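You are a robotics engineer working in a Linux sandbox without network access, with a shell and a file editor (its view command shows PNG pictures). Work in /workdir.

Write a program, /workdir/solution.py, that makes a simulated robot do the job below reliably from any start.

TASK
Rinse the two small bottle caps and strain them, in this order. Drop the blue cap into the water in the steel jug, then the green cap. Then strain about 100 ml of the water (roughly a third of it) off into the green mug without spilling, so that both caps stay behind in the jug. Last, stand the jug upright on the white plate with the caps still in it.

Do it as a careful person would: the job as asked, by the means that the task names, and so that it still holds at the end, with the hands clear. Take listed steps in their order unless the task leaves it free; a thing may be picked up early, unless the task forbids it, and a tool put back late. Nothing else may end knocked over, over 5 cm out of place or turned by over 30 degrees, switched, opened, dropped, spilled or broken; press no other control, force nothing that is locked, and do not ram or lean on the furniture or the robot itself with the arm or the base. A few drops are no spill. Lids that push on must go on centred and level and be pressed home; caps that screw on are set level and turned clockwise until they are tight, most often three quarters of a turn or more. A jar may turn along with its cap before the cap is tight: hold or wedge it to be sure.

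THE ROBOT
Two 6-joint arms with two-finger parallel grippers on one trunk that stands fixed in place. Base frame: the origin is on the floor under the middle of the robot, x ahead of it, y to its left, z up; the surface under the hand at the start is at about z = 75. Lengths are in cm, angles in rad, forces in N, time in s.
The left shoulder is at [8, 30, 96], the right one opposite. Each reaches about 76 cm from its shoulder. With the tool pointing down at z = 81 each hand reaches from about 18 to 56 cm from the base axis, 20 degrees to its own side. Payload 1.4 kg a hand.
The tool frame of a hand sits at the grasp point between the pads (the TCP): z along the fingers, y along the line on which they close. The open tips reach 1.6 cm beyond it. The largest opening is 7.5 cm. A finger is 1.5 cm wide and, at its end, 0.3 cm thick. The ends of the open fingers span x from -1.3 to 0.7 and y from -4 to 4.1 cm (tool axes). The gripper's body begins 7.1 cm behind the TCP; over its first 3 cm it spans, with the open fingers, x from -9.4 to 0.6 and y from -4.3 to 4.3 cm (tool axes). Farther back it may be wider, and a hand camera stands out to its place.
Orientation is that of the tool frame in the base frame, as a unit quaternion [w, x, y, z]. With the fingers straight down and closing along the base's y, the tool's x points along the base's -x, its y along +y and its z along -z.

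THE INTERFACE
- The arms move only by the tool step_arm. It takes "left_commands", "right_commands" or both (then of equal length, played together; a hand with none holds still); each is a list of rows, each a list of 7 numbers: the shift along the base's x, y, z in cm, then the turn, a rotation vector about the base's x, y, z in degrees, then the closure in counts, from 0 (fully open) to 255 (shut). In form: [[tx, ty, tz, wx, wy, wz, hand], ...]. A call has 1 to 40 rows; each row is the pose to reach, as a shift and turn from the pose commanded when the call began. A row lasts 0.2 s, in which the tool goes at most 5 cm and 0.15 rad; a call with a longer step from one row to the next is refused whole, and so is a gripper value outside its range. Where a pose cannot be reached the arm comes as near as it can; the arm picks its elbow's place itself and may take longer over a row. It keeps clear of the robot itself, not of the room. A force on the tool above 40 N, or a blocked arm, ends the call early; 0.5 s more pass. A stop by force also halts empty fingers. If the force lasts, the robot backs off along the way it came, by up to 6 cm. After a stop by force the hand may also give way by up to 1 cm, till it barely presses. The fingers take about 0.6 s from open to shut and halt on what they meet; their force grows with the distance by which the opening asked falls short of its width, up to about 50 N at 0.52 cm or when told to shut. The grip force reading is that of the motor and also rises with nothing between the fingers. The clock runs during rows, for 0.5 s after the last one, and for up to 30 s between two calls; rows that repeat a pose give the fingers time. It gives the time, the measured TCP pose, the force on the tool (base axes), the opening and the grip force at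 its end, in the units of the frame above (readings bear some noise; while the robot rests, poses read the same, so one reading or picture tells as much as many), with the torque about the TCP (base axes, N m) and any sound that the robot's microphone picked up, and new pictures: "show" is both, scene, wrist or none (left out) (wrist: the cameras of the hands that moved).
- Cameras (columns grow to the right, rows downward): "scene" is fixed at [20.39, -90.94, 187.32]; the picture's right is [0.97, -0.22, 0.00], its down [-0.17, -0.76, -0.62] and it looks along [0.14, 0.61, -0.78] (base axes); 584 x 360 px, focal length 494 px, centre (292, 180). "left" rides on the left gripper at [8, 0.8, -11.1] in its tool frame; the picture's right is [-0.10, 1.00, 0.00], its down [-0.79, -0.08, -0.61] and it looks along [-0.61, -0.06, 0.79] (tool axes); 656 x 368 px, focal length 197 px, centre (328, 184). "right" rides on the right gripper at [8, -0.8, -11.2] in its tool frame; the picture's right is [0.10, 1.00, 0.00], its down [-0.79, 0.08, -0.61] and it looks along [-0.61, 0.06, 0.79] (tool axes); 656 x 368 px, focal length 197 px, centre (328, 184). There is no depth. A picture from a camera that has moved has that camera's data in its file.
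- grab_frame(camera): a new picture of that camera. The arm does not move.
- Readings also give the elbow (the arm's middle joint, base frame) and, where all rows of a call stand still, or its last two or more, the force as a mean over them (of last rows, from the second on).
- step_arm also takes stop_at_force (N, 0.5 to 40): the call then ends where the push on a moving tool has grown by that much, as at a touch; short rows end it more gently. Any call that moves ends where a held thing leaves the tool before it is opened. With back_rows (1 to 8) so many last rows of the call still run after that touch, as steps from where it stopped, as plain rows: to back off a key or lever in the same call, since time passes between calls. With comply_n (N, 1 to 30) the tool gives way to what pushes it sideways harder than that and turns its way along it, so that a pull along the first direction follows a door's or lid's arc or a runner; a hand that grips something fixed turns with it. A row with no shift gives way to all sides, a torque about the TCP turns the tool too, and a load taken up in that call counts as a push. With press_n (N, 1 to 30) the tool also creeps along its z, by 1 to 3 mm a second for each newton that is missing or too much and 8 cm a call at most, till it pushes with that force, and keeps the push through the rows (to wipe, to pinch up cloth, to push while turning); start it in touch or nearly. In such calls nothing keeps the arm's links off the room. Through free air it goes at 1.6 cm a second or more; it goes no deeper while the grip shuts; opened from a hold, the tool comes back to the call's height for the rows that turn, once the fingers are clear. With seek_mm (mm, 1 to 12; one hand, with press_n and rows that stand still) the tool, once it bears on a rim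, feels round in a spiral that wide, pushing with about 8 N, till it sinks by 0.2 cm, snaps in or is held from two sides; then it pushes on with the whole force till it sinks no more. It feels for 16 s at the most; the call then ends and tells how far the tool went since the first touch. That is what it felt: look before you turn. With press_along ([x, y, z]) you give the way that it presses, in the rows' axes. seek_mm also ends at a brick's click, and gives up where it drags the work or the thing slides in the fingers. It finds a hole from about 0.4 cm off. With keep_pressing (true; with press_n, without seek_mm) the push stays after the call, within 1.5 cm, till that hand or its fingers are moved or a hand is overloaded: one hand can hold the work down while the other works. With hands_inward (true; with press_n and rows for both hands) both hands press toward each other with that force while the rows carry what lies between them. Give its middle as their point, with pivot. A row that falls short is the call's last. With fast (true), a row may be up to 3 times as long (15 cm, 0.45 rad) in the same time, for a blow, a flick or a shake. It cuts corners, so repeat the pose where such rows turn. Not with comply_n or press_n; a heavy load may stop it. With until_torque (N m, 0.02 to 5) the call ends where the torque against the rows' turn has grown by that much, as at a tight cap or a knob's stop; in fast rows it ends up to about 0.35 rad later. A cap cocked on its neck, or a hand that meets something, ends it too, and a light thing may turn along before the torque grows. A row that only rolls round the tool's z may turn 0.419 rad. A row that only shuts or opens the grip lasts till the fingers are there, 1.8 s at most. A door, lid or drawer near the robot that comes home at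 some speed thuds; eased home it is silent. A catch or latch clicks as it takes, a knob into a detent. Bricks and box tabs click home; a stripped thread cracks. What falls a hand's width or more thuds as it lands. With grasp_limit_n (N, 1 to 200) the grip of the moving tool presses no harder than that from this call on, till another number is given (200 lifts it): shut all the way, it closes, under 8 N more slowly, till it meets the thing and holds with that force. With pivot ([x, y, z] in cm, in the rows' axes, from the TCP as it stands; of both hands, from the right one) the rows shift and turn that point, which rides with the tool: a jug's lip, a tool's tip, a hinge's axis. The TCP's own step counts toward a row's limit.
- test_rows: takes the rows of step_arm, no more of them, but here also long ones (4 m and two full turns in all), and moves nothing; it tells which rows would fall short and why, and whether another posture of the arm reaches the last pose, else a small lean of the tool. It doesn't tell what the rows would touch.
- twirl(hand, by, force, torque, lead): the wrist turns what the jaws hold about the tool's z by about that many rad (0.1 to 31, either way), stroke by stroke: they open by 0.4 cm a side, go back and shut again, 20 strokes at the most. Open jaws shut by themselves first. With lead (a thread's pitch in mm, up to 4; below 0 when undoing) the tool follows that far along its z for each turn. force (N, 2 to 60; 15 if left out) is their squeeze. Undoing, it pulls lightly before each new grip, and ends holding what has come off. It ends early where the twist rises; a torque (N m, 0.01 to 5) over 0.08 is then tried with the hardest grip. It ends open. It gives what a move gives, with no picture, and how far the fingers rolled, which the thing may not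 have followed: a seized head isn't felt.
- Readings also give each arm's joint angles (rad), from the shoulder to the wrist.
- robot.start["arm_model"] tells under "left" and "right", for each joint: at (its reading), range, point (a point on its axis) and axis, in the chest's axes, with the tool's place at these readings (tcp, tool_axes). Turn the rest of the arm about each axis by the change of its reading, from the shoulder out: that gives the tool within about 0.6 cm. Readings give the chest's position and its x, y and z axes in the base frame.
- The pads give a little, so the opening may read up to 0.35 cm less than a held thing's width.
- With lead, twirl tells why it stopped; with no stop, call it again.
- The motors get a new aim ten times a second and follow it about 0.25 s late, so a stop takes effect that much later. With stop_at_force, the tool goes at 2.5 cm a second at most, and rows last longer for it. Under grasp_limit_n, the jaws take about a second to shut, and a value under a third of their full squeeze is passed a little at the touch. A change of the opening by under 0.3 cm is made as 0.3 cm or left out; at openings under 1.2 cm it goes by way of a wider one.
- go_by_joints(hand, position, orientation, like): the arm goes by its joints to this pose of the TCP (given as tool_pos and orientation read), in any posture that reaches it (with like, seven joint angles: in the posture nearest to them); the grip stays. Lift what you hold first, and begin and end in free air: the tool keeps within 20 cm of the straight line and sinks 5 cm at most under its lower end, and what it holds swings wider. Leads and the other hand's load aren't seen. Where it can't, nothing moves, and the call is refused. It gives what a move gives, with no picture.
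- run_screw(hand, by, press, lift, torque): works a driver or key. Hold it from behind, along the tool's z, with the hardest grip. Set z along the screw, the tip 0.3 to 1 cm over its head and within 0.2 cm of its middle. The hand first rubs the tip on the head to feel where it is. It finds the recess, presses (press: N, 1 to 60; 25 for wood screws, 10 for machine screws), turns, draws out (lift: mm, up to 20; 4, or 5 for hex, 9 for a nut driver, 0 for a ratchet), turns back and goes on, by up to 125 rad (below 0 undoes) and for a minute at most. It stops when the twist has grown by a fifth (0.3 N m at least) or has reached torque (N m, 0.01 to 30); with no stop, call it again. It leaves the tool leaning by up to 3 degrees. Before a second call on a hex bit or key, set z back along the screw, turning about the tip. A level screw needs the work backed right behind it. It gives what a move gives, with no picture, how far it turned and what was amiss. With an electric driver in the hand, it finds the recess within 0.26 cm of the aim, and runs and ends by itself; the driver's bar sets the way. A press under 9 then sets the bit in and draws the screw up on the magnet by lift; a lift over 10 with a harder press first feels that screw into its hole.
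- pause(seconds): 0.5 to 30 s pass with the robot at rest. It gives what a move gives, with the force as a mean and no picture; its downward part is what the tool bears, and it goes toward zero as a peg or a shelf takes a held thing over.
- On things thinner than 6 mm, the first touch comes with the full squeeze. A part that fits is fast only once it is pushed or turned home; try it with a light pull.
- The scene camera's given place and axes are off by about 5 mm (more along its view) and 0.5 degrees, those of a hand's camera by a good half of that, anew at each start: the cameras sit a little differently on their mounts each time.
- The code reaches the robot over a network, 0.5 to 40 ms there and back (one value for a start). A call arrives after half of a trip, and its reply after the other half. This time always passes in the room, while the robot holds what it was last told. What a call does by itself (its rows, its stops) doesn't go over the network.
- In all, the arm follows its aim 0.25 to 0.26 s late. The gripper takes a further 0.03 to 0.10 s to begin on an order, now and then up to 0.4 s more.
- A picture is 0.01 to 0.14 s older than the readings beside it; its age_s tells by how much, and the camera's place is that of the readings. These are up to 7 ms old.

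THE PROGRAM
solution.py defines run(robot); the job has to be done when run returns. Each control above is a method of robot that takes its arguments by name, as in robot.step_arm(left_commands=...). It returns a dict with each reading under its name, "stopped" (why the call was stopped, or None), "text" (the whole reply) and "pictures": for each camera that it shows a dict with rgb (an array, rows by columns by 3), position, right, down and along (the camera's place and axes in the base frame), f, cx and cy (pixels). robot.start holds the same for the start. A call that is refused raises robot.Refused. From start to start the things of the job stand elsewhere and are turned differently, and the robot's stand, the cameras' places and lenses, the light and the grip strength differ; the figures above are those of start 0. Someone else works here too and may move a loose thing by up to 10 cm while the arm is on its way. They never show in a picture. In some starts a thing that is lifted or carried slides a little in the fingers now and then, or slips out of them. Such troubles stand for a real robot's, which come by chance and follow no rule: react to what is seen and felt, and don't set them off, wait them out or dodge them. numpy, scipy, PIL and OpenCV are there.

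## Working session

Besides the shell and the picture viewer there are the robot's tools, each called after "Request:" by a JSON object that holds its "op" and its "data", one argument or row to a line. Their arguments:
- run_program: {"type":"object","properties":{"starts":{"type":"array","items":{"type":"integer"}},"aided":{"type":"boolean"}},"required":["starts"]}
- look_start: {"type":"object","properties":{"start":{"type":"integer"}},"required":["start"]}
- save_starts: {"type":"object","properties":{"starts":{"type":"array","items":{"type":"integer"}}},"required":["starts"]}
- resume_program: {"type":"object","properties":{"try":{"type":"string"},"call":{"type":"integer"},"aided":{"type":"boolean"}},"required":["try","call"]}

Start 0 reads:
time: 0.0
left_tool_pos: [39.72, 29.97, 88.48]
left_orientation: [0.001, 0.004, 1.0, 0.004]
left_force: [0.8, -0.4, 0.4]
left_moment: [0.0, 0.01, -0.02]
left_gripper_width: 7.49
left_grip_force: 0.1
left_joint angles: [0.005, 0.466, 0.0, 1.628, 1.045, 1.578, -0.005]
left_elbow: [19.91, 29.89, 119.61]
right_tool_pos: [39.65, -29.74, 88.42]
right_orientation: [-0.001, -0.005, 1.0, 0.004]
right_force: [0.1, -0.1, -0.8]
right_moment: [0.0, 0.0, 0.01]
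right_gripper_width: 7.49
right_grip_force: 0.0
right_joint angles: [0.005, 0.468, 0.0, 1.628, 1.047, 1.564, -0.005]
right_elbow: [19.9, -29.91, 119.59]
chest position: [-0.01, -0.0, 96.0]
chest axes: [[1.0, 0.0, 0.0], [0.0, 1.0, 0.0], [0.0, 0.0, 1.0]]
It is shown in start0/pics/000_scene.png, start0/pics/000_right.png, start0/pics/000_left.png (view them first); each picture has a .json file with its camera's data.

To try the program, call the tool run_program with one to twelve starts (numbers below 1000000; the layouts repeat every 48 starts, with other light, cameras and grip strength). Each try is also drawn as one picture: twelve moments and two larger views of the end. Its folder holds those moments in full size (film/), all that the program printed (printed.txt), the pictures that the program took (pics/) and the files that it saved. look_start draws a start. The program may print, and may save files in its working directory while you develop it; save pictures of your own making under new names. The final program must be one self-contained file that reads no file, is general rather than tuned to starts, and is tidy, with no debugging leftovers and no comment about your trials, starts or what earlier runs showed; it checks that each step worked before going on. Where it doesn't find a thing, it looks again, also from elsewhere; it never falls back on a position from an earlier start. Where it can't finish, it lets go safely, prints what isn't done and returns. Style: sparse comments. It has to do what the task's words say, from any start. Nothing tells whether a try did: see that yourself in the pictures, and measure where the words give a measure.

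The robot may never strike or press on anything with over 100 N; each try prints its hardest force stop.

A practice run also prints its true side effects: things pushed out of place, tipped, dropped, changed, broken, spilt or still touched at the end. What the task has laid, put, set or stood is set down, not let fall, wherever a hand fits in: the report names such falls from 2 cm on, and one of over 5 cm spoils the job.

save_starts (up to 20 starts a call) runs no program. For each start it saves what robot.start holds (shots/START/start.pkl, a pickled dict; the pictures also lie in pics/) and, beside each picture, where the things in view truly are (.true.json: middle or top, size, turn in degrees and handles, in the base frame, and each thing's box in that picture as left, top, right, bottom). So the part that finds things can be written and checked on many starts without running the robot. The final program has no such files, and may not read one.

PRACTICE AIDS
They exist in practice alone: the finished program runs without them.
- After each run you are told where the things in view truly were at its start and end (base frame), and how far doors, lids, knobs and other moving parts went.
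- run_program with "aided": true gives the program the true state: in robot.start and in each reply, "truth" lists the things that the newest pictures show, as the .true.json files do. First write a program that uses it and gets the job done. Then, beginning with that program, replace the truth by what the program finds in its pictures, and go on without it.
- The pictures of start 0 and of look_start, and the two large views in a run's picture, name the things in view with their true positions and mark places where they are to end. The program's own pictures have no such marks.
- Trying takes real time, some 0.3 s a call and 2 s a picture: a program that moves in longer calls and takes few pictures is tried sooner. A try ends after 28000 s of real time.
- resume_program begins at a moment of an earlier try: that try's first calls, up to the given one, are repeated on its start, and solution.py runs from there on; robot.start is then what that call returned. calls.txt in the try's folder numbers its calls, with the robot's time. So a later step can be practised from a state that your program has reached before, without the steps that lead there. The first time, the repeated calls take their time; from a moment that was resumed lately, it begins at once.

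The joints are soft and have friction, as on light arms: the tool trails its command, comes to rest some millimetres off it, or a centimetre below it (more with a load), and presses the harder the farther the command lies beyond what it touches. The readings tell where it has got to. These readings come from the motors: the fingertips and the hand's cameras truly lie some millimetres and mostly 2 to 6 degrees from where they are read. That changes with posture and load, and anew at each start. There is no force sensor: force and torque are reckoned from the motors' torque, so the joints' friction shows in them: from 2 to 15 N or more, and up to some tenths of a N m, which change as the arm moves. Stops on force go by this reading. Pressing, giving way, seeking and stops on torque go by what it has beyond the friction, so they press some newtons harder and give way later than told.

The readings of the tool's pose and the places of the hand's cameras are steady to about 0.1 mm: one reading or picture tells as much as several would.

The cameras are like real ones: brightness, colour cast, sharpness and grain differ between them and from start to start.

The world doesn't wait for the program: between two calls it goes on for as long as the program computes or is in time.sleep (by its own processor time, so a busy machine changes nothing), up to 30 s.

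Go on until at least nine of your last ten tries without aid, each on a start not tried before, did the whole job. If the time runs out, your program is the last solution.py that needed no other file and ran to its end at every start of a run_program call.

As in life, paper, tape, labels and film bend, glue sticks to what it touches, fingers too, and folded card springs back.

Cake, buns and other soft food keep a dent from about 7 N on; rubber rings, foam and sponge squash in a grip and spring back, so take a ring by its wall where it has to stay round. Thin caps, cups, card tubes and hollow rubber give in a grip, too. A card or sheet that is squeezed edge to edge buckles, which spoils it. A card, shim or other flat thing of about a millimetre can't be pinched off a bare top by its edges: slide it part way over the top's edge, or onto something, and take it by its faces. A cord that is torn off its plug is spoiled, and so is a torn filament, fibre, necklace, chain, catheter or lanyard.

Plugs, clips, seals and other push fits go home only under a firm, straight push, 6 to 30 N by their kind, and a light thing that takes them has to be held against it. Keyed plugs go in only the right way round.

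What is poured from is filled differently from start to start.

```bash
cd /workdir; ls -laR . | head -50; cat start0/pics/*.json; nproc; free -g; python3 -c "import cv2, scipy, numpy; print(cv2.__version__, scipy.__version__, numpy.__version__)"
```

```text
.:
total 16
drwxr-xr-x  4 agent agent 4096 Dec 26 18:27 .
drwxr-xr-x 22 root  root  4096 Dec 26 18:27 ..
drwxr-xr-x  2 agent agent 4096 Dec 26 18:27 pics
drwxr-xr-x  3 agent agent 4096 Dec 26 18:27 start0

./pics:
total 8
drwxr-xr-x 2 agent agent 4096 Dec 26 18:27 .
drwxr-xr-x 4 agent agent 4096 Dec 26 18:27 ..

./start0:
total 12
drwxr-xr-x 3 agent agent 4096 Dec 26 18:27 .
drwxr-xr-x 4 agent agent 4096 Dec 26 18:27 ..
drwxr-xr-x 2 agent agent 4096 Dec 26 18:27 pics

./start0/pics:
total 976
drwxr-xr-x 2 agent agent   4096 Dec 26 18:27 .
drwxr-xr-x 3 agent agent   4096 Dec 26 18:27 ..
-rw-r--r-- 1 agent agent    192 Jan  1  1970 000_left.json
-rw-r--r-- 1 agent agent 353900 Jan  1  1970 000_left.png
-rw-r--r-- 1 agent agent    195 Jan  1  1970 000_right.json
-rw-r--r-- 1 agent agent 319753 Jan  1  1970 000_right.png
-rw-r--r-- 1 agent agent    196 Jan  1  1970 000_scene.json
-rw-r--r-- 1 agent agent 297079 Jan  1  1970 000_scene.png
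{"position": [31.73, 30.73, 99.59], "right": [0.107, 0.9942, 0.0075], "down": [0.7852, -0.0891, 0.6128], "along": [0.61, -0.0597, -0.7902], "f": 196.6, "cx": 328.0, "cy": 184.0, "age_s": 0.04}{"position": [31.62, -30.66, 99.63], "right": [-0.1073, 0.9942, 0.0075], "down": [0.788, 0.0804, 0.6103], "along": [0.6062, 0.0715, -0.7921], "f": 196.6, "cx": 328.0, "cy": 184.0, "age_s": 0.053}{"position": [20.39, -90.94, 187.32], "right": [0.9748, -0.2232, 0.0], "down": [-0.1748, -0.7635, -0.6216], "along": [0.1387, 0.606, -0.7833], "f": 494.5, "cx": 292.0, "cy": 180.0, "age_s": 0.038}2
               total        used        free      shared  buff/cache   available
Mem:               3           0           3           0           0           3
Swap:              0           0           0
4.12.0 1.16.1 2.3.5
```

View /workdir/start0/pics/000_scene.png

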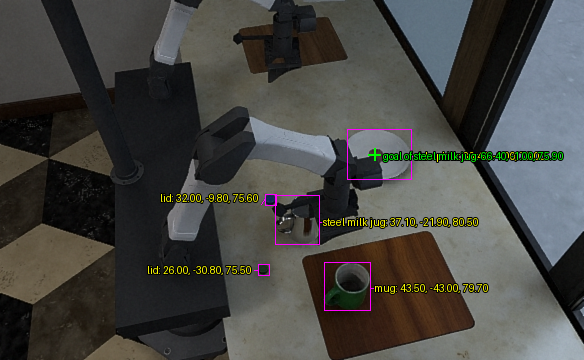

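View /workdir/start0/pics/000_right.png

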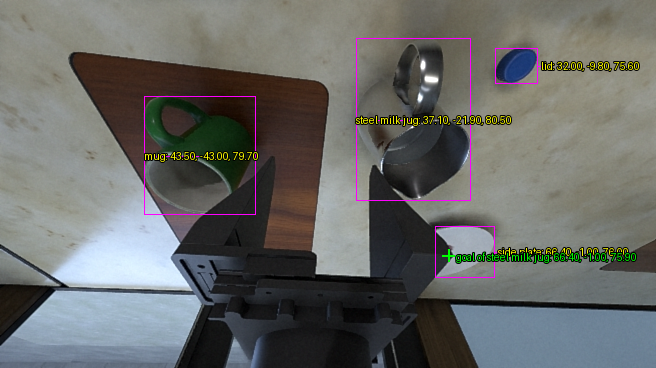

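View /workdir/start0/pics/000_left.png

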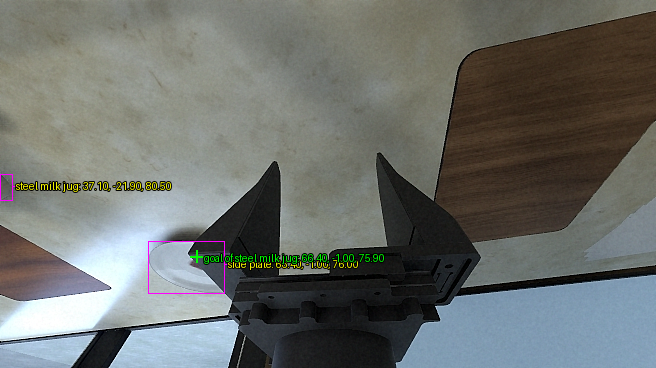

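Request:
{"op": "save_starts", "data": {
  "starts": [0,1,2,3,4,5,6,7,8,9,10,11,12,13,14,15,16,17,18,19]
}}

```text
shots/0: start.pkl, pics/000_scene.true.json, pics/000_right.true.json, pics/000_left.true.json
shots/1: start.pkl, pics/000_scene.true.json, pics/000_right.true.json, pics/000_left.true.json
shots/2: start.pkl, pics/000_scene.true.json, pics/000_right.true.json, pics/000_left.true.json
shots/3: start.pkl, pics/000_scene.true.json, pics/000_right.true.json, pics/000_left.true.json
shots/4: start.pkl, pics/000_scene.true.json, pics/000_right.true.json, pics/000_left.true.json
shots/5: start.pkl, pics/000_scene.true.json, pics/000_right.true.json, pics/000_left.true.json
shots/6: start.pkl, pics/000_scene.true.json, pics/000_right.true.json, pics/000_left.true.json
shots/7: start.pkl, pics/000_scene.true.json, pics/000_right.true.json, pics/000_left.true.json
shots/8: start.pkl, pics/000_scene.true.json, pics/000_right.true.json, pics/000_left.true.json
shots/9: start.pkl, pics/000_scene.true.json, pics/000_right.true.json, pics/000_left.true.json
shots/10: start.pkl, pics/000_scene.true.json, pics/000_right.true.json, pics/000_left.true.json
shots/11: start.pkl, pics/000_scene.true.json, pics/000_right.true.json, pics/000_left.true.json
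shots/12: start.pkl, pics/000_scene.true.json, pics/000_right.true.json, pics/000_left.true.json
shots/13: start.pkl, pics/000_scene.true.json, pics/000_right.true.json, pics/000_left.true.json
shots/14: start.pkl, pics/000_scene.true.json, pics/000_right.true.json, pics/000_left.true.json
shots/15: start.pkl, pics/000_scene.true.json, pics/000_right.true.json, pics/000_left.true.json
shots/16: start.pkl, pics/000_scene.true.json, pics/000_right.true.json, pics/000_left.true.json
shots/17: start.pkl, pics/000_scene.true.json, pics/000_right.true.json, pics/000_left.true.json
shots/18: start.pkl, pics/000_scene.true.json, pics/000_right.true.json, pics/000_left.true.json
shots/19: start.pkl, pics/000_scene.true.json, pics/000_right.true.json, pics/000_left.true.json
```

Request:
{"op": "look_start", "data": {
  "start": 1
}}

```text
time: 0.0
left_tool_pos: [39.75, 30.14, 88.52]
left_orientation: [0.002, 0.003, 1.0, 0.003]
left_force: [-0.1, 1.1, -0.7]
left_moment: [0.0, -0.01, -0.02]
left_gripper_width: 7.5
left_grip_force: 0.0
left_joint angles: [-0.002, 0.464, 0.0, 1.628, 1.044, 1.576, -0.005]
left_elbow: [19.79, 29.99, 119.61]
right_tool_pos: [39.72, -30.26, 88.47]
right_orientation: [0.001, -0.001, 1.0, -0.003]
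right_force: [0.1, -0.8, -0.3]
right_moment: [0.0, 0.02, 0.0]
right_gripper_width: 7.5
right_grip_force: 0.1
right_joint angles: [-0.005, 0.468, 0.0, 1.628, 1.045, 1.576, -0.005]
right_elbow: [19.91, -30.1, 119.6]
chest position: [0.0, -0.0, 96.0]
chest axes: [[1.0, 0.0, 0.0], [0.0, 1.0, 0.0], [0.0, 0.0, 1.0]]
pictures: runs/002_start1/pics/000_scene.png, runs/002_start1/pics/000_right.png, runs/002_start1/pics/000_left.png
```

```bash
cd /workdir; ls -R shots/0; cat shots/0/pics/000_scene.true.json; echo; cat shots/0/pics/000_right.true.json; python3 -c "
import pickle
d=pickle.load(open('shots/0/start.pkl','rb'))
for k,v in d.items():
    if k=='pictures':
        for c,p in v.items(): print(c,{a:(b.shape if hasattr(b,'shape') else b) for a,b in p.items()})
    else: print(k,v)
"
```

```text
shots/0:
pics
start.pkl

shots/0/pics:
000_left.json
000_left.png
000_left.true.json
000_right.json
000_right.png
000_right.true.json
000_scene.json
000_scene.png
000_scene.true.json
{"time_s": 0.0, "things": [{"name": "lid", "centre": [32.0, -9.8, 75.6], "size": [3.2, 3.2, 1.3], "yaw": -90.0, "tilt": 0, "foot_top_z": [75.0, 76.3], "box": [265, 194, 276, 205]}, {"name": "steel milk jug", "centre": [37.1, -21.9, 80.5], "size": [12.5, 8.6, 11.0], "yaw": -165.0, "tilt": 0, "foot_top_z": [75.0, 86.0], "handles": [[31.2, -23.4, 82.0]], "box": [275, 195, 319, 244]}, {"name": "lid", "centre": [26.0, -30.8, 75.5], "size": [2.7, 2.7, 1.1], "yaw": -90.0, "tilt": 0, "foot_top_z": [75.0, 76.1], "box": [258, 264, 269, 275]}, {"name": "mug", "centre": [43.5, -43.0, 79.7], "size": [11.6, 7.8, 9.5], "yaw": -159.0, "tilt": 0, "foot_top_z": [75.0, 84.5], "handles": [[38.5, -44.9, 80.5]], "box": [324, 262, 370, 310]}, {"name": "side plate", "centre": [66.4, -1.0, 76.0], "size": [20.0, 19.7, 2.0], "yaw":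 -140.0, "tilt": 0, "foot_top_z": [75.0, 77.0], "box": [347, 129, 411, 179]}]}
{"time_s": 0.0, "things": [{"name": "lid", "centre": [32.0, -9.8, 75.6], "size": [3.2, 3.2, 1.3], "yaw": -90.0, "tilt": 0, "foot_top_z": [75.0, 76.3], "box": [495, 48, 537, 83]}, {"name": "steel milk jug", "centre": [37.1, -21.9, 80.5], "size": [12.5, 8.6, 11.0], "yaw": -165.0, "tilt": 0, "foot_top_z": [75.0, 86.0], "handles": [[31.2, -23.4, 82.0]], "box": [356, 38, 470, 200]}, {"name": "lid", "centre": [26.0, -30.8, 75.5], "size": [2.7, 2.7, 1.1], "yaw": -90.0, "tilt": 0, "foot_top_z": [75.0, 76.1]}, {"name": "mug", "centre": [43.5, -43.0, 79.7], "size": [11.6, 7.8, 9.5], "yaw": -159.0, "tilt": 0, "foot_top_z": [75.0, 84.5], "handles": [[38.5, -44.9, 80.5]], "box": [144, 96, 255, 214]}, {"name": "side plate", "centre": [66.4, -1.0, 76.0], "size": [20.0, 19.7, 2.0], "yaw": -140.0, "tilt": 0, "foot_top_z": [75.0, 77.0], "box": [435, 226, 494, 277]}]}stopped None
text time: 0.0
left_tool_pos: [39.72, 29.97, 88.48]
left_orientation: [0.001, 0.004, 1.0, 0.004]
left_force: [0.8, -0.4, 0.4]
left_moment: [0.0, 0.01, -0.02]
left_gripper_width: 7.49
left_grip_force: 0.1
left_joint angles: [0.005, 0.466, 0.0, 1.628, 1.045, 1.578, -0.005]
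left_elbow: [19.91, 29.89, 119.61]
right_tool_pos: [39.65, -29.74, 88.42]
right_orientation: [-0.001, -0.005, 1.0, 0.004]
right_force: [0.1, -0.1, -0.8]
right_moment: [0.0, 0.0, 0.01]
right_gripper_width: 7.49
right_grip_force: 0.0
right_joint angles: [0.005, 0.468, 0.0, 1.628, 1.047, 1.564, -0.005]
right_elbow: [19.9, -29.91, 119.59]
chest position: [-0.01, -0.0, 96.0]
chest axes: [[1.0, 0.0, 0.0], [0.0, 1.0, 0.0], [0.0, 0.0, 1.0]]
time 0.0
left_tool_pos [39.72, 29.97, 88.48]
left_orientation [0.001, 0.004, 1.0, 0.004]
left_force [0.8, -0.4, 0.4]
left_moment [0.0, 0.01, -0.02]
left_gripper_width 7.49
left_grip_force 0.1
left_joint angles [0.005, 0.466, 0.0, 1.628, 1.045, 1.578, -0.005]
left_elbow [19.91, 29.89, 119.61]
right_tool_pos [39.65, -29.74, 88.42]
right_orientation [-0.001, -0.005, 1.0, 0.004]
right_force [0.1, -0.1, -0.8]
right_moment [0.0, 0.0, 0.01]
right_gripper_width 7.49
right_grip_force 0.0
right_joint angles [0.005, 0.468, 0.0, 1.628, 1.047, 1.564, -0.005]
right_elbow [19.9, -29.91, 119.59]
chest position [-0.01, -0.0, 96.0]
chest axes [[1.0, 0.0, 0.0], [0.0, 1.0, 0.0], [0.0, 0.0, 1.0]]
scene {'position': (3,), 'right': (3,), 'down': (3,), 'along': (3,), 'f': 494.5, 'cx': 292.0, 'cy': 180.0, 'age_s': 0.038, 'rgb': (360, 584, 3)}
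right {'position': (3,), 'right': (3,), 'down': (3,), 'along': (3,), 'f': 196.6, 'cx': 328.0, 'cy': 184.0, 'age_s': 0.053, 'rgb': (368, 656, 3)}
left {'position': (3,), 'right': (3,), 'down': (3,), 'along': (3,), 'f': 196.6, 'cx': 328.0, 'cy': 184.0, 'age_s': 0.04, 'rgb': (368, 656, 3)}
arm_model {'left': {'at': [0.00506, 0.46583, 0.0, 1.62874, 1.04458, 1.57725, -0.00454], 'range': [[-2.58309, 3.01942], [-1.53589, 2.05949], [0.0, 0.0], [0.03491, 3.05433], [-1.53589, 1.53589], [0.03491, 3.10669], [-2.05949, 2.05949]], 'point': [[6.0, 30.0, -4.09], [8.0, 29.99, 0.0], [8.0, 29.99, 0.0], [19.86, 29.93, 23.59], [44.07, 29.81, 16.53], [48.04, 29.79, 9.14], [44.1, 29.83, 5.6]], 'axis': [[0.0, 0.0, -1.0], [0.005, 1.0, 0.0], [0.0, 0.0, 0.0], [0.005, 1.0, 0.0], [0.005, 1.0, 0.0], [1.0, -0.005, 0.0023], [-0.0023, -0.0064, 1.0]], 'slides': [False, False, False, False, False, False, False], 'tcp': [39.73, 29.96, -7.51], 'tool_axes': [[-1.0, 0.0095, -0.0023], [0.0095, 0.9999, 0.0064], [0.0023, 0.0064, -1.0]]}, 'right': {'at': [0.00506, 0.46845, 0.0, 1.62839, 1.04685, 1.56451, -0.00506], 'range': [[-2.58309, 3.01942], [-1.53589, 2.05949], [0.0, 0.0], [0.03491, 3.05433], [-1.53589, 1.53589], [0.03491, 3.10669], [-2.05949, 2.05949]], 'point': [[6.0, -30.0, -4.09], [8.0, -29.99, 0.0], [8.0, -29.99, 0.0], [19.92, -29.93, 23.56], [44.12, -29.8, 16.44], [48.05, -29.79, 9.03], [44.1, -29.78, 5.51]], 'axis': [[0.0, 0.0, 1.0], [-0.0051, 1.0, 0.0], [0.0, 0.0, 0.0], [-0.0051, 1.0, 0.0], [-0.0051, 1.0, 0.0], [-1.0, -0.0051, 0.0021], [-0.0022, 0.0063, -1.0]], 'slides': [False, False, False, False, False, False, False], 'tcp': [39.67, -29.75, -7.58], 'tool_axes': [[-0.9999, -0.0102, 0.0021], [-0.0102, 0.9999, 0.0063], [-0.0022, 0.0063, -1.0]]}}
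```

Request:
{"op": "save_starts", "data": {
  "starts": [20,21,22,23,24,25,26,27,28,29,30,31,32,33,34,35]
}}

```text
shots/20: start.pkl, pics/000_scene.true.json, pics/000_right.true.json, pics/000_left.true.json
shots/21: start.pkl, pics/000_scene.true.json, pics/000_right.true.json, pics/000_left.true.json
shots/22: start.pkl, pics/000_scene.true.json, pics/000_right.true.json, pics/000_left.true.json
shots/23: start.pkl, pics/000_scene.true.json, pics/000_right.true.json, pics/000_left.true.json
shots/24: start.pkl, pics/000_scene.true.json, pics/000_right.true.json, pics/000_left.true.json
shots/25: start.pkl, pics/000_scene.true.json, pics/000_right.true.json, pics/000_left.true.json
shots/26: start.pkl, pics/000_scene.true.json, pics/000_right.true.json, pics/000_left.true.json
shots/27: start.pkl, pics/000_scene.true.json, pics/000_right.true.json, pics/000_left.true.json
shots/28: start.pkl, pics/000_scene.true.json, pics/000_right.true.json, pics/000_left.true.json
shots/29: start.pkl, pics/000_scene.true.json, pics/000_right.true.json, pics/000_left.true.json
shots/30: start.pkl, pics/000_scene.true.json, pics/000_right.true.json, pics/000_left.true.json
shots/31: start.pkl, pics/000_scene.true.json, pics/000_right.true.json, pics/000_left.true.json
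shots/32: start.pkl, pics/000_scene.true.json, pics/000_right.true.json, pics/000_left.true.json
shots/33: start.pkl, pics/000_scene.true.json, pics/000_right.true.json, pics/000_left.true.json
shots/34: start.pkl, pics/000_scene.true.json, pics/000_right.true.json, pics/000_left.true.json
shots/35: start.pkl, pics/000_scene.true.json, pics/000_right.true.json, pics/000_left.true.json
```

```bash
cd /workdir; mkdir -p dev; cat > dev/tab.py <<'E'
import json,glob,pickle,numpy as np
for s in range(36):
    T={}
    for c in ['scene','right','left']:
        for t in json.load(open(f'shots/{s}/pics/000_{c}.true.json'))['things']:
            T[(t['name'],tuple(t['centre']))]=t
    d=pickle.load(open(f'shots/{s}/start.pkl','rb'))
    print(s, 'R',d['right_tool_pos'],'chest',d['chest position'],'scene',d['pictures']['scene']['position'],d['pictures']['scene']['f'],d['pictures']['right']['f'])
    for k,t in sorted(T.items()):
        print('    ',t['name'],t['centre'],t['size'],t['yaw'],t['foot_top_z'],t.get('handles',''))
E
python3 dev/tab.py
```

```text
0 R [39.65, -29.74, 88.42] chest [-0.01, -0.0, 96.0] scene [ 20.39 -90.94 187.32] 494.5 196.6
     lid [26.0, -30.8, 75.5] [2.7, 2.7, 1.1] -90.0 [75.0, 76.1] 
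     lid [32.0, -9.8, 75.6] [3.2, 3.2, 1.3] -90.0 [75.0, 76.3] 
     mug [43.5, -43.0, 79.7] [11.6, 7.8, 9.5] -159.0 [75.0, 84.5] [[38.5, -44.9, 80.5]]
     side plate [66.4, -1.0, 76.0] [20.0, 19.7, 2.0] -140.0 [75.0, 77.0] 
     steel milk jug [37.1, -21.9, 80.5] [12.5, 8.6, 11.0] -165.0 [75.0, 86.0] [[31.2, -23.4, 82.0]]
1 R [39.72, -30.26, 88.47] chest [0.0, -0.0, 96.0] scene [ 67.28  55.27 151.2 ] 494.5 196.6
     lid [26.0, -17.0, 75.5] [2.7, 2.7, 1.1] -90.0 [75.0, 76.1] 
     lid [32.0, 4.0, 75.6] [3.2, 3.2, 1.3] -90.0 [75.0, 76.3] 
     mug [45.1, -28.8, 79.7] [11.6, 7.8, 9.5] 120.0 [75.0, 84.5] [[42.4, -24.1, 80.5]]
     side plate [60.8, 2.0, 76.0] [20.0, 19.7, 2.0] -90.0 [75.0, 77.0] 
     steel milk jug [39.2, -6.4, 80.5] [12.5, 8.6, 11.0] -102.0 [75.0, 86.0] [[37.9, -12.3, 82.0]]
2 R [39.57, -30.27, 88.52] chest [0.0, 0.0, 96.02] scene [ 78.23 -50.79 157.76] 455.4 196.6
     lid [36.0, 7.9, 75.5] [2.7, 2.7, 1.1] -90.0 [75.0, 76.1] 
     lid [42.0, 28.9, 75.6] [3.2, 3.2, 1.3] -90.0 [75.0, 76.3] 
     mug [55.6, -11.6, 79.7] [11.6, 7.8, 9.5] -133.0 [75.0, 84.5] [[51.9, -15.5, 80.5]]
     side plate [68.9, 41.2, 76.0] [20.0, 19.7, 2.0] -89.0 [75.0, 77.0] 
     steel milk jug [51.9, 13.6, 80.5] [12.5, 8.6, 11.0] -90.0 [75.0, 86.0] [[51.9, 7.5, 82.0]]
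3 R [39.63, -29.97, 88.42] chest [-0.01, -0.0, 95.99] scene [ 75.96 -71.   191.55] 494.5 196.6
     lid [42.0, -6.0, 75.5] [2.7, 2.7, 1.1] -90.0 [75.0, 76.1] 
     lid [48.0, 15.0, 75.6] [3.2, 3.2, 1.3] -90.0 [75.0, 76.3] 
     mug [58.3, -21.3, 79.7] [11.6, 7.8, 9.5] -120.0 [75.0, 84.5] [[55.7, -25.9, 80.5]]
     side plate [74.4, 14.2, 76.0] [20.0, 19.7, 2.0] 65.0 [75.0, 77.0] 
     steel milk jug [54.9, -2.9, 80.5] [12.5, 8.6, 11.0] -91.0 [75.0, 86.0] [[54.8, -9.0, 82.0]]
4 R [39.9, -30.13, 88.46] chest [0.02, -0.0, 95.99] scene [ 80.39  36.87 165.45] 490.4 196.6
     lid [31.0, -19.0, 75.5] [2.7, 2.7, 1.1] -90.0 [75.0, 76.1] 
     lid [37.0, 2.0, 75.6] [3.2, 3.2, 1.3] -90.0 [75.0, 76.3] 
     mug [50.6, -29.5, 79.7] [11.6, 7.8, 9.5] 75.0 [75.0, 84.5] [[52.0, -24.3, 80.5]]
     side plate [67.1, 0.7, 76.0] [20.0, 19.7, 2.0] -162.0 [75.0, 77.0] 
     steel milk jug [45.6, -12.2, 80.5] [12.5, 8.6, 11.0] -28.0 [75.0, 86.0] [[50.9, -15.1, 82.0]]
5 R [39.74, -30.1, 88.46] chest [-0.01, -0.01, 96.0] scene [ 84.26  45.99 157.94] 453.1 196.6
     lid [26.0, -14.9, 75.5] [2.7, 2.7, 1.1] -90.0 [75.0, 76.1] 
     lid [32.0, 6.1, 75.6] [3.2, 3.2, 1.3] -90.0 [75.0, 76.3] 
     mug [44.9, -29.4, 79.7] [11.6, 7.8, 9.5] -155.0 [75.0, 84.5] [[40.0, -31.6, 80.5]]
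     side plate [66.3, 6.5, 76.0] [20.0, 19.7, 2.0] -57.0 [75.0, 77.0] 
     steel milk jug [38.3, -6.8, 80.5] [12.5, 8.6, 11.0] 172.0 [75.0, 86.0] [[32.3, -5.9, 82.0]]
6 R [39.79, -30.06, 88.48] chest [-0.0, 0.02, 96.0] scene [ 87.74 -42.56 152.37] 460.8 196.6
     lid [31.0, -1.9, 75.5] [2.7, 2.7, 1.1] -90.0 [75.0, 76.1] 
     lid [37.0, 19.1, 75.6] [3.2, 3.2, 1.3] -90.0 [75.0, 76.3] 
     mug [50.0, -16.6, 79.7] [11.6, 7.8, 9.5] -89.0 [75.0, 84.5] [[50.2, -21.9, 80.5]]
     side plate [58.4, 37.9, 76.0] [20.0, 19.7, 2.0] -142.0 [75.0, 77.0] 
     steel milk jug [42.5, 4.1, 80.5] [12.5, 8.6, 11.0] -153.0 [75.0, 86.0] [[37.0, 1.4, 82.0]]
7 R [39.73, -30.22, 88.44] chest [-0.01, 0.01, 95.99] scene [ 80.05  47.43 155.1 ] 408.8 196.6
     lid [31.0, -17.9, 75.5] [2.7, 2.7, 1.1] -90.0 [75.0, 76.1] 
     lid [37.0, 3.1, 75.6] [3.2, 3.2, 1.3] -90.0 [75.0, 76.3] 
     mug [54.9, -33.5, 79.7] [11.6, 7.8, 9.5] -15.0 [75.0, 84.5] [[60.1, -34.9, 80.5]]
     side plate [67.1, 12.7, 76.0] [20.0, 19.7, 2.0] -7.0 [75.0, 77.0] 
     steel milk jug [49.2, -10.9, 80.5] [12.5, 8.6, 11.0] 26.0 [75.0, 86.0] [[54.7, -8.2, 82.0]]
8 R [39.64, -30.26, 88.41] chest [-0.02, -0.02, 96.0] scene [ 29.42 -55.4  159.52] 355.9 196.6
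     lid [31.0, 10.7, 75.5] [2.7, 2.7, 1.1] -90.0 [75.0, 76.1] 
     lid [37.0, 31.7, 75.6] [3.2, 3.2, 1.3] -90.0 [75.0, 76.3] 
     mug [48.1, 3.0, 79.7] [11.6, 7.8, 9.5] -162.0 [75.0, 84.5] [[43.0, 1.4, 80.5]]
     side plate [57.3, 43.2, 76.0] [20.0, 19.7, 2.0] -78.0 [75.0, 77.0] 
     steel milk jug [46.3, 21.6, 80.5] [12.5, 8.6, 11.0] -73.0 [75.0, 86.0] [[48.1, 15.7, 82.0]]
9 R [39.82, -30.33, 88.46] chest [0.01, 0.01, 96.0] scene [ 78.55 -44.95 155.26] 481.9 196.6
     lid [21.6, -1.0, 75.5] [2.7, 2.7, 1.1] -90.0 [75.0, 76.1] 
     lid [27.6, 20.0, 75.6] [3.2, 3.2, 1.3] -90.0 [75.0, 76.3] 
     mug [41.3, -9.6, 79.7] [11.6, 7.8, 9.5] -46.0 [75.0, 84.5] [[45.1, -13.4, 80.5]]
     side plate [57.9, 17.7, 76.0] [20.0, 19.7, 2.0] -82.0 [75.0, 77.0] 
     steel milk jug [35.3, 10.5, 80.5] [12.5, 8.6, 11.0] 175.0 [75.0, 86.0] [[29.2, 11.0, 82.0]]
10 R [39.79, -30.28, 88.41] chest [-0.01, 0.01, 96.01] scene [ 77.19 -26.43 167.64] 455.9 196.6
     lid [26.0, 1.3, 75.5] [2.7, 2.7, 1.1] -90.0 [75.0, 76.1] 
     lid [32.0, 22.3, 75.6] [3.2, 3.2, 1.3] -90.0 [75.0, 76.3] 
     mug [47.4, -9.6, 79.7] [11.6, 7.8, 9.5] 30.0 [75.0, 84.5] [[52.1, -6.9, 80.5]]
     side plate [58.8, 30.9, 76.0] [20.0, 19.7, 2.0] -178.0 [75.0, 77.0] 
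     steel milk jug [40.5, 9.3, 80.5] [12.5, 8.6, 11.0] -93.0 [75.0, 86.0] [[40.2, 3.2, 82.0]]
11 R [39.85, -29.99, 88.44] chest [-0.01, 0.0, 95.99] scene [ 94.74 -22.38 161.25] 373.9 196.6
     lid [28.8, 7.6, 75.6] [3.2, 3.2, 1.3] -45.0 [75.0, 76.3] 
     lid [39.5, -11.5, 75.5] [2.7, 2.7, 1.1] -45.0 [75.0, 76.1] 
     mug [66.7, -11.1, 79.7] [11.6, 7.8, 9.5] 130.0 [75.0, 84.5] [[63.3, -7.0, 80.5]]
     side plate [47.7, 31.7, 76.0] [20.0, 19.7, 2.0] 163.0 [75.0, 77.0] 
     steel milk jug [46.0, 4.8, 80.5] [12.5, 8.6, 11.0] -38.0 [75.0, 86.0] [[50.8, 1.1, 82.0]]
12 R [39.63, -30.05, 88.45] chest [0.01, 0.0, 96.0] scene [ 91.53  73.   141.03] 368.6 196.6
     lid [36.0, 4.7, 75.5] [2.7, 2.7, 1.1] -90.0 [75.0, 76.1] 
     lid [42.0, 25.7, 75.6] [3.2, 3.2, 1.3] -90.0 [75.0, 76.3] 
     mug [53.0, -11.5, 79.7] [11.6, 7.8, 9.5] -21.0 [75.0, 84.5] [[58.0, -13.4, 80.5]]
     side plate [70.8, 36.3, 76.0] [20.0, 19.7, 2.0] 90.0 [75.0, 77.0] 
     steel milk jug [49.5, 9.0, 80.5] [12.5, 8.6, 11.0] -31.0 [75.0, 86.0] [[54.7, 5.8, 82.0]]
13 R [39.75, -29.97, 88.42] chest [0.01, 0.01, 96.02] scene [ 42.41 -47.39 166.52] 457.0 196.6
     lid [37.3, -1.0, 75.5] [2.7, 2.7, 1.1] -90.0 [75.0, 76.1] 
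     lid [43.3, 20.0, 75.6] [3.2, 3.2, 1.3] -90.0 [75.0, 76.3] 
     mug [56.9, -12.7, 79.7] [11.6, 7.8, 9.5] -118.0 [75.0, 84.5] [[54.3, -17.4, 80.5]]
     side plate [73.1, 29.0, 76.0] [20.0, 19.7, 2.0] -33.0 [75.0, 77.0] 
     steel milk jug [51.9, 3.4, 80.5] [12.5, 8.6, 11.0] 110.0 [75.0, 86.0] [[49.7, 9.1, 82.0]]
14 R [39.8, -30.01, 88.58] chest [0.02, 0.0, 96.01] scene [ 72.62 -43.1  161.28] 395.5 196.6
     lid [31.0, 6.7, 75.5] [2.7, 2.7, 1.1] -90.0 [75.0, 76.1] 
     lid [37.0, 27.7, 75.6] [3.2, 3.2, 1.3] -90.0 [75.0, 76.3] 
     mug [48.4, -16.4, 79.7] [11.6, 7.8, 9.5] -139.0 [75.0, 84.5] [[44.4, -19.9, 80.5]]
     side plate [51.2, 44.5, 76.0] [20.0, 19.7, 2.0] 141.0 [75.0, 77.0] 
     steel milk jug [44.2, 11.9, 80.5] [12.5, 8.6, 11.0] 32.0 [75.0, 86.0] [[49.4, 15.1, 82.0]]
15 R [39.68, -30.28, 88.44] chest [-0.0, 0.0, 96.01] scene [ 84.44 -42.41 152.62] 458.5 196.6
     lid [26.0, -2.9, 75.5] [2.7, 2.7, 1.1] -90.0 [75.0, 76.1] 
     lid [32.0, 18.1, 75.6] [3.2, 3.2, 1.3] -90.0 [75.0, 76.3] 
     mug [47.3, -17.3, 79.7] [11.6, 7.8, 9.5] -83.0 [75.0, 84.5] [[48.0, -22.6, 80.5]]
     side plate [57.7, 34.5, 76.0] [20.0, 19.7, 2.0] -63.0 [75.0, 77.0] 
     steel milk jug [41.2, 3.4, 80.5] [12.5, 8.6, 11.0] 155.0 [75.0, 86.0] [[35.6, 5.9, 82.0]]
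16 R [39.72, -30.21, 88.45] chest [0.0, -0.01, 96.0] scene [ 67.32 -51.12 163.22] 494.5 196.6
     lid [38.5, -6.0, 75.5] [2.7, 2.7, 1.1] -90.0 [75.0, 76.1] 
     lid [44.5, 15.0, 75.6] [3.2, 3.2, 1.3] -90.0 [75.0, 76.3] 
     mug [57.0, -12.8, 79.7] [11.6, 7.8, 9.5] -7.0 [75.0, 84.5] [[62.3, -13.5, 80.5]]
     side plate [73.8, 24.5, 76.0] [20.0, 19.7, 2.0] -98.0 [75.0, 77.0] 
     steel milk jug [51.7, 2.2, 80.5] [12.5, 8.6, 11.0] -23.0 [75.0, 86.0] [[57.3, -0.2, 82.0]]
17 R [39.88, -30.07, 88.81] chest [-0.0, 0.01, 96.01] scene [ 33.04 -44.4  170.51] 485.6 196.6
     lid [31.0, 7.8, 75.5] [2.7, 2.7, 1.1] -90.0 [75.0, 76.1] 
     lid [37.0, 28.8, 75.6] [3.2, 3.2, 1.3] -90.0 [75.0, 76.3] 
     mug [49.0, -1.6, 79.7] [11.6, 7.8, 9.5] 177.0 [75.0, 84.5] [[43.7, -1.4, 80.5]]
     side plate [54.4, 47.4, 76.0] [20.0, 19.7, 2.0] 51.0 [75.0, 77.0] 
     steel milk jug [44.4, 12.6, 80.5] [12.5, 8.6, 11.0] 83.0 [75.0, 86.0] [[45.2, 18.6, 82.0]]
18 R [39.67, -30.07, 88.44] chest [0.0, 0.01, 96.02] scene [ 86.71 -47.99 154.08] 406.9 196.6
     lid [31.0, -13.8, 75.5] [2.7, 2.7, 1.1] -90.0 [75.0, 76.1] 
     lid [37.0, 7.2, 75.6] [3.2, 3.2, 1.3] -90.0 [75.0, 76.3] 
     mug [50.7, -20.4, 79.7] [11.6, 7.8, 9.5] 134.0 [75.0, 84.5] [[47.0, -16.6, 80.5]]
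     side plate [66.5, 3.1, 76.0] [20.0, 19.7, 2.0] 10.0 [75.0, 77.0] 
     steel milk jug [48.0, -4.9, 80.5] [12.5, 8.6, 11.0] -81.0 [75.0, 86.0] [[48.9, -10.9, 82.0]]
19 R [39.65, -29.97, 88.41] chest [0.0, 0.0, 96.02] scene [ 80.43 -25.51 167.5 ] 441.2 196.6
     lid [31.0, -7.6, 75.5] [2.7, 2.7, 1.1] -90.0 [75.0, 76.1] 
     lid [37.0, 13.4, 75.6] [3.2, 3.2, 1.3] -90.0 [75.0, 76.3] 
     mug [53.5, -14.5, 79.7] [11.6, 7.8, 9.5] -19.0 [75.0, 84.5] [[58.6, -16.2, 80.5]]
     side plate [61.4, 30.4, 76.0] [20.0, 19.7, 2.0] 87.0 [75.0, 77.0] 
     steel milk jug [48.7, 1.1, 80.5] [12.5, 8.6, 11.0] -13.0 [75.0, 86.0] [[54.6, -0.3, 82.0]]
20 R [39.94, -30.28, 88.5] chest [0.0, 0.02, 95.99] scene [ 72.11  64.9  159.95] 374.3 196.6
     lid [45.9, -11.0, 75.5] [2.7, 2.7, 1.1] -90.0 [75.0, 76.1] 
     lid [51.9, 10.0, 75.6] [3.2, 3.2, 1.3] -90.0 [75.0, 76.3] 
     mug [69.5, -23.4, 79.7] [11.6, 7.8, 9.5] 32.0 [75.0, 84.5] [[74.1, -20.5, 80.5]]
     side plate [82.8, 26.0, 76.0] [20.0, 19.7, 2.0] 156.0 [75.0, 77.0] 
     steel milk jug [62.2, -5.7, 80.5] [12.5, 8.6, 11.0] -107.0 [75.0, 86.0] [[60.4, -11.6, 82.0]]
21 R [39.88, -30.28, 88.53] chest [0.02, 0.0, 96.01] scene [-15.16  75.   186.58] 494.5 196.6
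     lid [31.0, -5.2, 75.5] [2.7, 2.7, 1.1] -90.0 [75.0, 76.1] 
     lid [37.0, 15.8, 75.6] [3.2, 3.2, 1.3] -90.0 [75.0, 76.3] 
     mug [48.8, -28.0, 79.7] [11.6, 7.8, 9.5] -69.0 [75.0, 84.5] [[50.8, -33.0, 80.5]]
     side plate [55.6, 33.1, 76.0] [20.0, 19.7, 2.0] -91.0 [75.0, 77.0] 
     steel milk jug [40.4, -12.4, 80.5] [12.5, 8.6, 11.0] 173.0 [75.0, 86.0] [[34.4, -11.6, 82.0]]
22 R [39.89, -30.17, 88.43] chest [-0.0, 0.01, 95.99] scene [ 69.26  68.13 148.22] 428.9 196.6
     lid [38.8, -6.0, 75.5] [2.7, 2.7, 1.1] -90.0 [75.0, 76.1] 
     lid [44.8, 15.0, 75.6] [3.2, 3.2, 1.3] -90.0 [75.0, 76.3] 
     mug [55.2, -24.3, 79.7] [11.6, 7.8, 9.5] 129.0 [75.0, 84.5] [[51.8, -20.2, 80.5]]
     side plate [77.0, 15.8, 76.0] [20.0, 19.7, 2.0] -80.0 [75.0, 77.0] 
     steel milk jug [51.5, 0.5, 80.5] [12.5, 8.6, 11.0] -104.0 [75.0, 86.0] [[49.9, -5.3, 82.0]]
23 R [39.79, -29.71, 88.27] chest [0.01, 0.0, 96.01] scene [ 92.43  67.69 143.97] 399.4 196.6
     lid [36.0, 1.6, 75.5] [2.7, 2.7, 1.1] -90.0 [75.0, 76.1] 
     lid [42.0, 22.6, 75.6] [3.2, 3.2, 1.3] -90.0 [75.0, 76.3] 
     mug [57.8, -10.2, 79.7] [11.6, 7.8, 9.5] -17.0 [75.0, 84.5] [[62.9, -11.8, 80.5]]
     side plate [74.5, 26.1, 76.0] [20.0, 19.7, 2.0] 42.0 [75.0, 77.0] 
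     steel milk jug [49.8, 12.0, 80.5] [12.5, 8.6, 11.0] -113.0 [75.0, 86.0] [[47.5, 6.4, 82.0]]
24 R [39.77, -29.72, 88.41] chest [-0.01, 0.01, 96.0] scene [ 76.47 -35.41 163.72] 452.8 196.6
     lid [31.0, 5.8, 75.5] [2.7, 2.7, 1.1] -90.0 [75.0, 76.1] 
     lid [37.0, 26.8, 75.6] [3.2, 3.2, 1.3] -90.0 [75.0, 76.3] 
     mug [49.3, -11.5, 79.7] [11.6, 7.8, 9.5] -104.0 [75.0, 84.5] [[47.9, -16.7, 80.5]]
     side plate [55.1, 38.9, 76.0] [20.0, 19.7, 2.0] 85.0 [75.0, 77.0] 
     steel milk jug [45.8, 4.4, 80.5] [12.5, 8.6, 11.0] -176.0 [75.0, 86.0] [[39.7, 4.0, 82.0]]
25 R [39.85, -30.3, 88.44] chest [-0.01, 0.01, 96.0] scene [ 73.75  47.19 156.57] 407.4 196.6
     lid [31.0, -12.0, 75.5] [2.7, 2.7, 1.1] -90.0 [75.0, 76.1] 
     lid [37.0, 9.0, 75.6] [3.2, 3.2, 1.3] -90.0 [75.0, 76.3] 
     mug [49.4, -23.3, 79.7] [11.6, 7.8, 9.5] -24.0 [75.0, 84.5] [[54.3, -25.5, 80.5]]
     side plate [59.3, 17.2, 76.0] [20.0, 19.7, 2.0] 17.0 [75.0, 77.0] 
     steel milk jug [45.9, -4.7, 80.5] [12.5, 8.6, 11.0] 15.0 [75.0, 86.0] [[51.8, -3.2, 82.0]]
26 R [39.79, -29.96, 88.42] chest [0.02, -0.01, 96.01] scene [ 69.84  45.68 165.49] 418.3 196.6
     lid [34.6, -6.0, 75.5] [2.7, 2.7, 1.1] -90.0 [75.0, 76.1] 
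     lid [40.6, 15.0, 75.6] [3.2, 3.2, 1.3] -90.0 [75.0, 76.3] 
     mug [51.3, -17.2, 79.7] [11.6, 7.8, 9.5] 132.0 [75.0, 84.5] [[47.7, -13.2, 80.5]]
     side plate [60.4, 24.2, 76.0] [20.0, 19.7, 2.0] -40.0 [75.0, 77.0] 
     steel milk jug [51.5, 1.5, 80.5] [12.5, 8.6, 11.0] -32.0 [75.0, 86.0] [[56.7, -1.7, 82.0]]
27 R [39.85, -30.08, 88.49] chest [0.01, 0.01, 96.01] scene [ 74.48 -48.46 155.93] 434.4 196.6
     lid [31.0, 0.2, 75.5] [2.7, 2.7, 1.1] -90.0 [75.0, 76.1] 
     lid [37.0, 21.2, 75.6] [3.2, 3.2, 1.3] -90.0 [75.0, 76.3] 
     mug [52.9, -15.9, 79.7] [11.6, 7.8, 9.5] -177.0 [75.0, 84.5] [[47.6, -16.1, 80.5]]
     side plate [57.2, 38.5, 76.0] [20.0, 19.7, 2.0] 59.0 [75.0, 77.0] 
     steel milk jug [49.5, 5.4, 80.5] [12.5, 8.6, 11.0] -31.0 [75.0, 86.0] [[54.7, 2.3, 82.0]]
28 R [39.83, -30.18, 88.43] chest [-0.02, 0.0, 95.99] scene [ -5.05 101.42 157.06] 494.5 196.6
     lid [34.5, -6.0, 75.5] [2.7, 2.7, 1.1] -90.0 [75.0, 76.1] 
     lid [40.5, 15.0, 75.6] [3.2, 3.2, 1.3] -90.0 [75.0, 76.3] 
     mug [54.5, -18.1, 79.7] [11.6, 7.8, 9.5] 75.0 [75.0, 84.5] [[55.9, -12.9, 80.5]]
     side plate [62.6, 30.6, 76.0] [20.0, 19.7, 2.0] -172.0 [75.0, 77.0] 
     steel milk jug [50.0, -0.7, 80.5] [12.5, 8.6, 11.0] 56.0 [75.0, 86.0] [[53.4, 4.4, 82.0]]
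29 R [39.6, -29.83, 88.46] chest [-0.0, -0.0, 96.0] scene [ 84.66  36.26 164.13] 461.0 196.6
     lid [31.0, -17.9, 75.5] [2.7, 2.7, 1.1] -90.0 [75.0, 76.1] 
     lid [37.0, 3.1, 75.6] [3.2, 3.2, 1.3] -90.0 [75.0, 76.3] 
     mug [51.3, -36.9, 79.7] [11.6, 7.8, 9.5] -10.0 [75.0, 84.5] [[56.5, -37.8, 80.5]]
     side plate [69.1, 1.3, 76.0] [20.0, 19.7, 2.0] 45.0 [75.0, 77.0] 
     steel milk jug [45.1, -17.5, 80.5] [12.5, 8.6, 11.0] 149.0 [75.0, 86.0] [[39.9, -14.3, 82.0]]
30 R [39.77, -30.04, 88.44] chest [0.0, -0.0, 96.0] scene [ 55.49  65.66 145.53] 471.3 196.6
     lid [48.1, -11.0, 75.5] [2.7, 2.7, 1.1] -90.0 [75.0, 76.1] 
     lid [54.1, 10.0, 75.6] [3.2, 3.2, 1.3] -90.0 [75.0, 76.3] 
     mug [66.9, -26.5, 79.7] [11.6, 7.8, 9.5] -70.0 [75.0, 84.5] [[68.7, -31.5, 80.5]]
     side plate [77.9, 7.5, 76.0] [20.0, 19.7, 2.0] 0.0 [75.0, 77.0] 
     steel milk jug [59.8, -2.1, 80.5] [12.5, 8.6, 11.0] 109.0 [75.0, 86.0] [[57.8, 3.7, 82.0]]
31 R [39.89, -30.29, 88.45] chest [0.0, 0.01, 96.0] scene [ 44.17  49.08 168.89] 494.5 196.6
     lid [31.0, -18.7, 75.5] [2.7, 2.7, 1.1] -90.0 [75.0, 76.1] 
     lid [37.0, 2.3, 75.6] [3.2, 3.2, 1.3] -90.0 [75.0, 76.3] 
     mug [54.7, -31.4, 79.7] [11.6, 7.8, 9.5] -55.0 [75.0, 84.5] [[57.9, -35.7, 80.5]]
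     side plate [51.9, 18.5, 76.0] [20.0, 19.7, 2.0] -171.0 [75.0, 77.0] 
     steel milk jug [47.0, -12.1, 80.5] [12.5, 8.6, 11.0] 117.0 [75.0, 86.0] [[44.2, -6.7, 82.0]]
32 R [39.91, -30.01, 88.46] chest [-0.01, 0.02, 96.01] scene [ 76.88  56.68 152.34] 390.6 196.6
     lid [33.7, -11.0, 75.5] [2.7, 2.7, 1.1] -90.0 [75.0, 76.1] 
     lid [39.7, 10.0, 75.6] [3.2, 3.2, 1.3] -90.0 [75.0, 76.3] 
     mug [49.5, -25.5, 79.7] [11.6, 7.8, 9.5] 92.0 [75.0, 84.5] [[49.3, -20.2, 80.5]]
     side plate [63.1, 23.1, 76.0] [20.0, 19.7, 2.0] 21.0 [75.0, 77.0] 
     steel milk jug [46.1, -1.8, 80.5] [12.5, 8.6, 11.0] -119.0 [75.0, 86.0] [[43.2, -7.1, 82.0]]
33 R [39.43, -30.26, 88.42] chest [0.0, 0.0, 96.01] scene [ 75.83  63.94 139.25] 364.3 196.6
     lid [31.0, -16.5, 75.5] [2.7, 2.7, 1.1] -90.0 [75.0, 76.1] 
     lid [37.0, 4.5, 75.6] [3.2, 3.2, 1.3] -90.0 [75.0, 76.3] 
     mug [46.7, -26.4, 79.7] [11.6, 7.8, 9.5] -37.0 [75.0, 84.5] [[51.0, -29.6, 80.5]]
     side plate [59.6, 22.6, 76.0] [20.0, 19.7, 2.0] -85.0 [75.0, 77.0] 
     steel milk jug [44.0, -10.1, 80.5] [12.5, 8.6, 11.0] -77.0 [75.0, 86.0] [[45.3, -16.0, 82.0]]
34 R [39.79, -29.98, 88.45] chest [-0.03, -0.0, 96.0] scene [ 77.46 -47.4  165.46] 403.7 196.6
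     lid [36.7, -6.0, 75.5] [2.7, 2.7, 1.1] -90.0 [75.0, 76.1] 
     lid [42.7, 15.0, 75.6] [3.2, 3.2, 1.3] -90.0 [75.0, 76.3] 
     mug [56.0, -29.0, 79.7] [11.6, 7.8, 9.5] 10.0 [75.0, 84.5] [[61.2, -28.0, 80.5]]
     side plate [72.2, 17.8, 76.0] [20.0, 19.7, 2.0] 16.0 [75.0, 77.0] 
     steel milk jug [50.9, -3.0, 80.5] [12.5, 8.6, 11.0] 19.0 [75.0, 86.0] [[56.7, -1.1, 82.0]]
35 R [39.89, -29.95, 88.51] chest [-0.02, 0.01, 96.01] scene [  9.45  76.53 139.36] 422.9 196.6
     lid [31.0, 2.1, 75.5] [2.7, 2.7, 1.1] -90.0 [75.0, 76.1] 
     lid [37.0, 23.1, 75.6] [3.2, 3.2, 1.3] -90.0 [75.0, 76.3] 
     mug [49.3, -11.0, 79.7] [11.6, 7.8, 9.5] 35.0 [75.0, 84.5] [[53.7, -7.9, 80.5]]
     side plate [63.1, 30.8, 76.0] [20.0, 19.7, 2.0] -102.0 [75.0, 77.0] 
     steel milk jug [43.7, 8.3, 80.5] [12.5, 8.6, 11.0] 130.0 [75.0, 86.0] [[39.8, 12.9, 82.0]]
```

```bash
cd /workdir; cat > dev/mont.py <<'E'
import sys,pickle,numpy as np
from PIL import Image,ImageDraw
def mont(ims,cols,out,labels=None):
    w=max(i.shape[1] for i in ims);h=max(i.shape[0] for i in ims)
    rows=(len(ims)+cols-1)//cols
    M=Image.new('RGB',(w*cols,h*rows))
    d=ImageDraw.Draw(M)
    for k,i in enumerate(ims):
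        M.paste(Image.fromarray(i),((k%cols)*w,(k//cols)*h))
        if labels: d.text(((k%cols)*w+3,(k//cols)*h+3),str(labels[k]),fill=(255,255,0))
    M.save(out)
if __name__=='__main__':
    cam=sys.argv[1];a=int(sys.argv[2]);b=int(sys.argv[3])
    ims=[pickle.load(open(f'shots/{s}/start.pkl','rb'))['pictures'][cam]['rgb'] for s in range(a,b)]
    mont(ims,3,f'dev/m_{cam}_{a}.png',list(range(a,b)))
E
python3 dev/mont.py scene 0 12; python3 dev/mont.py scene 12 24;python3 dev/mont.py right 0 12
```

```text
(no output)
```

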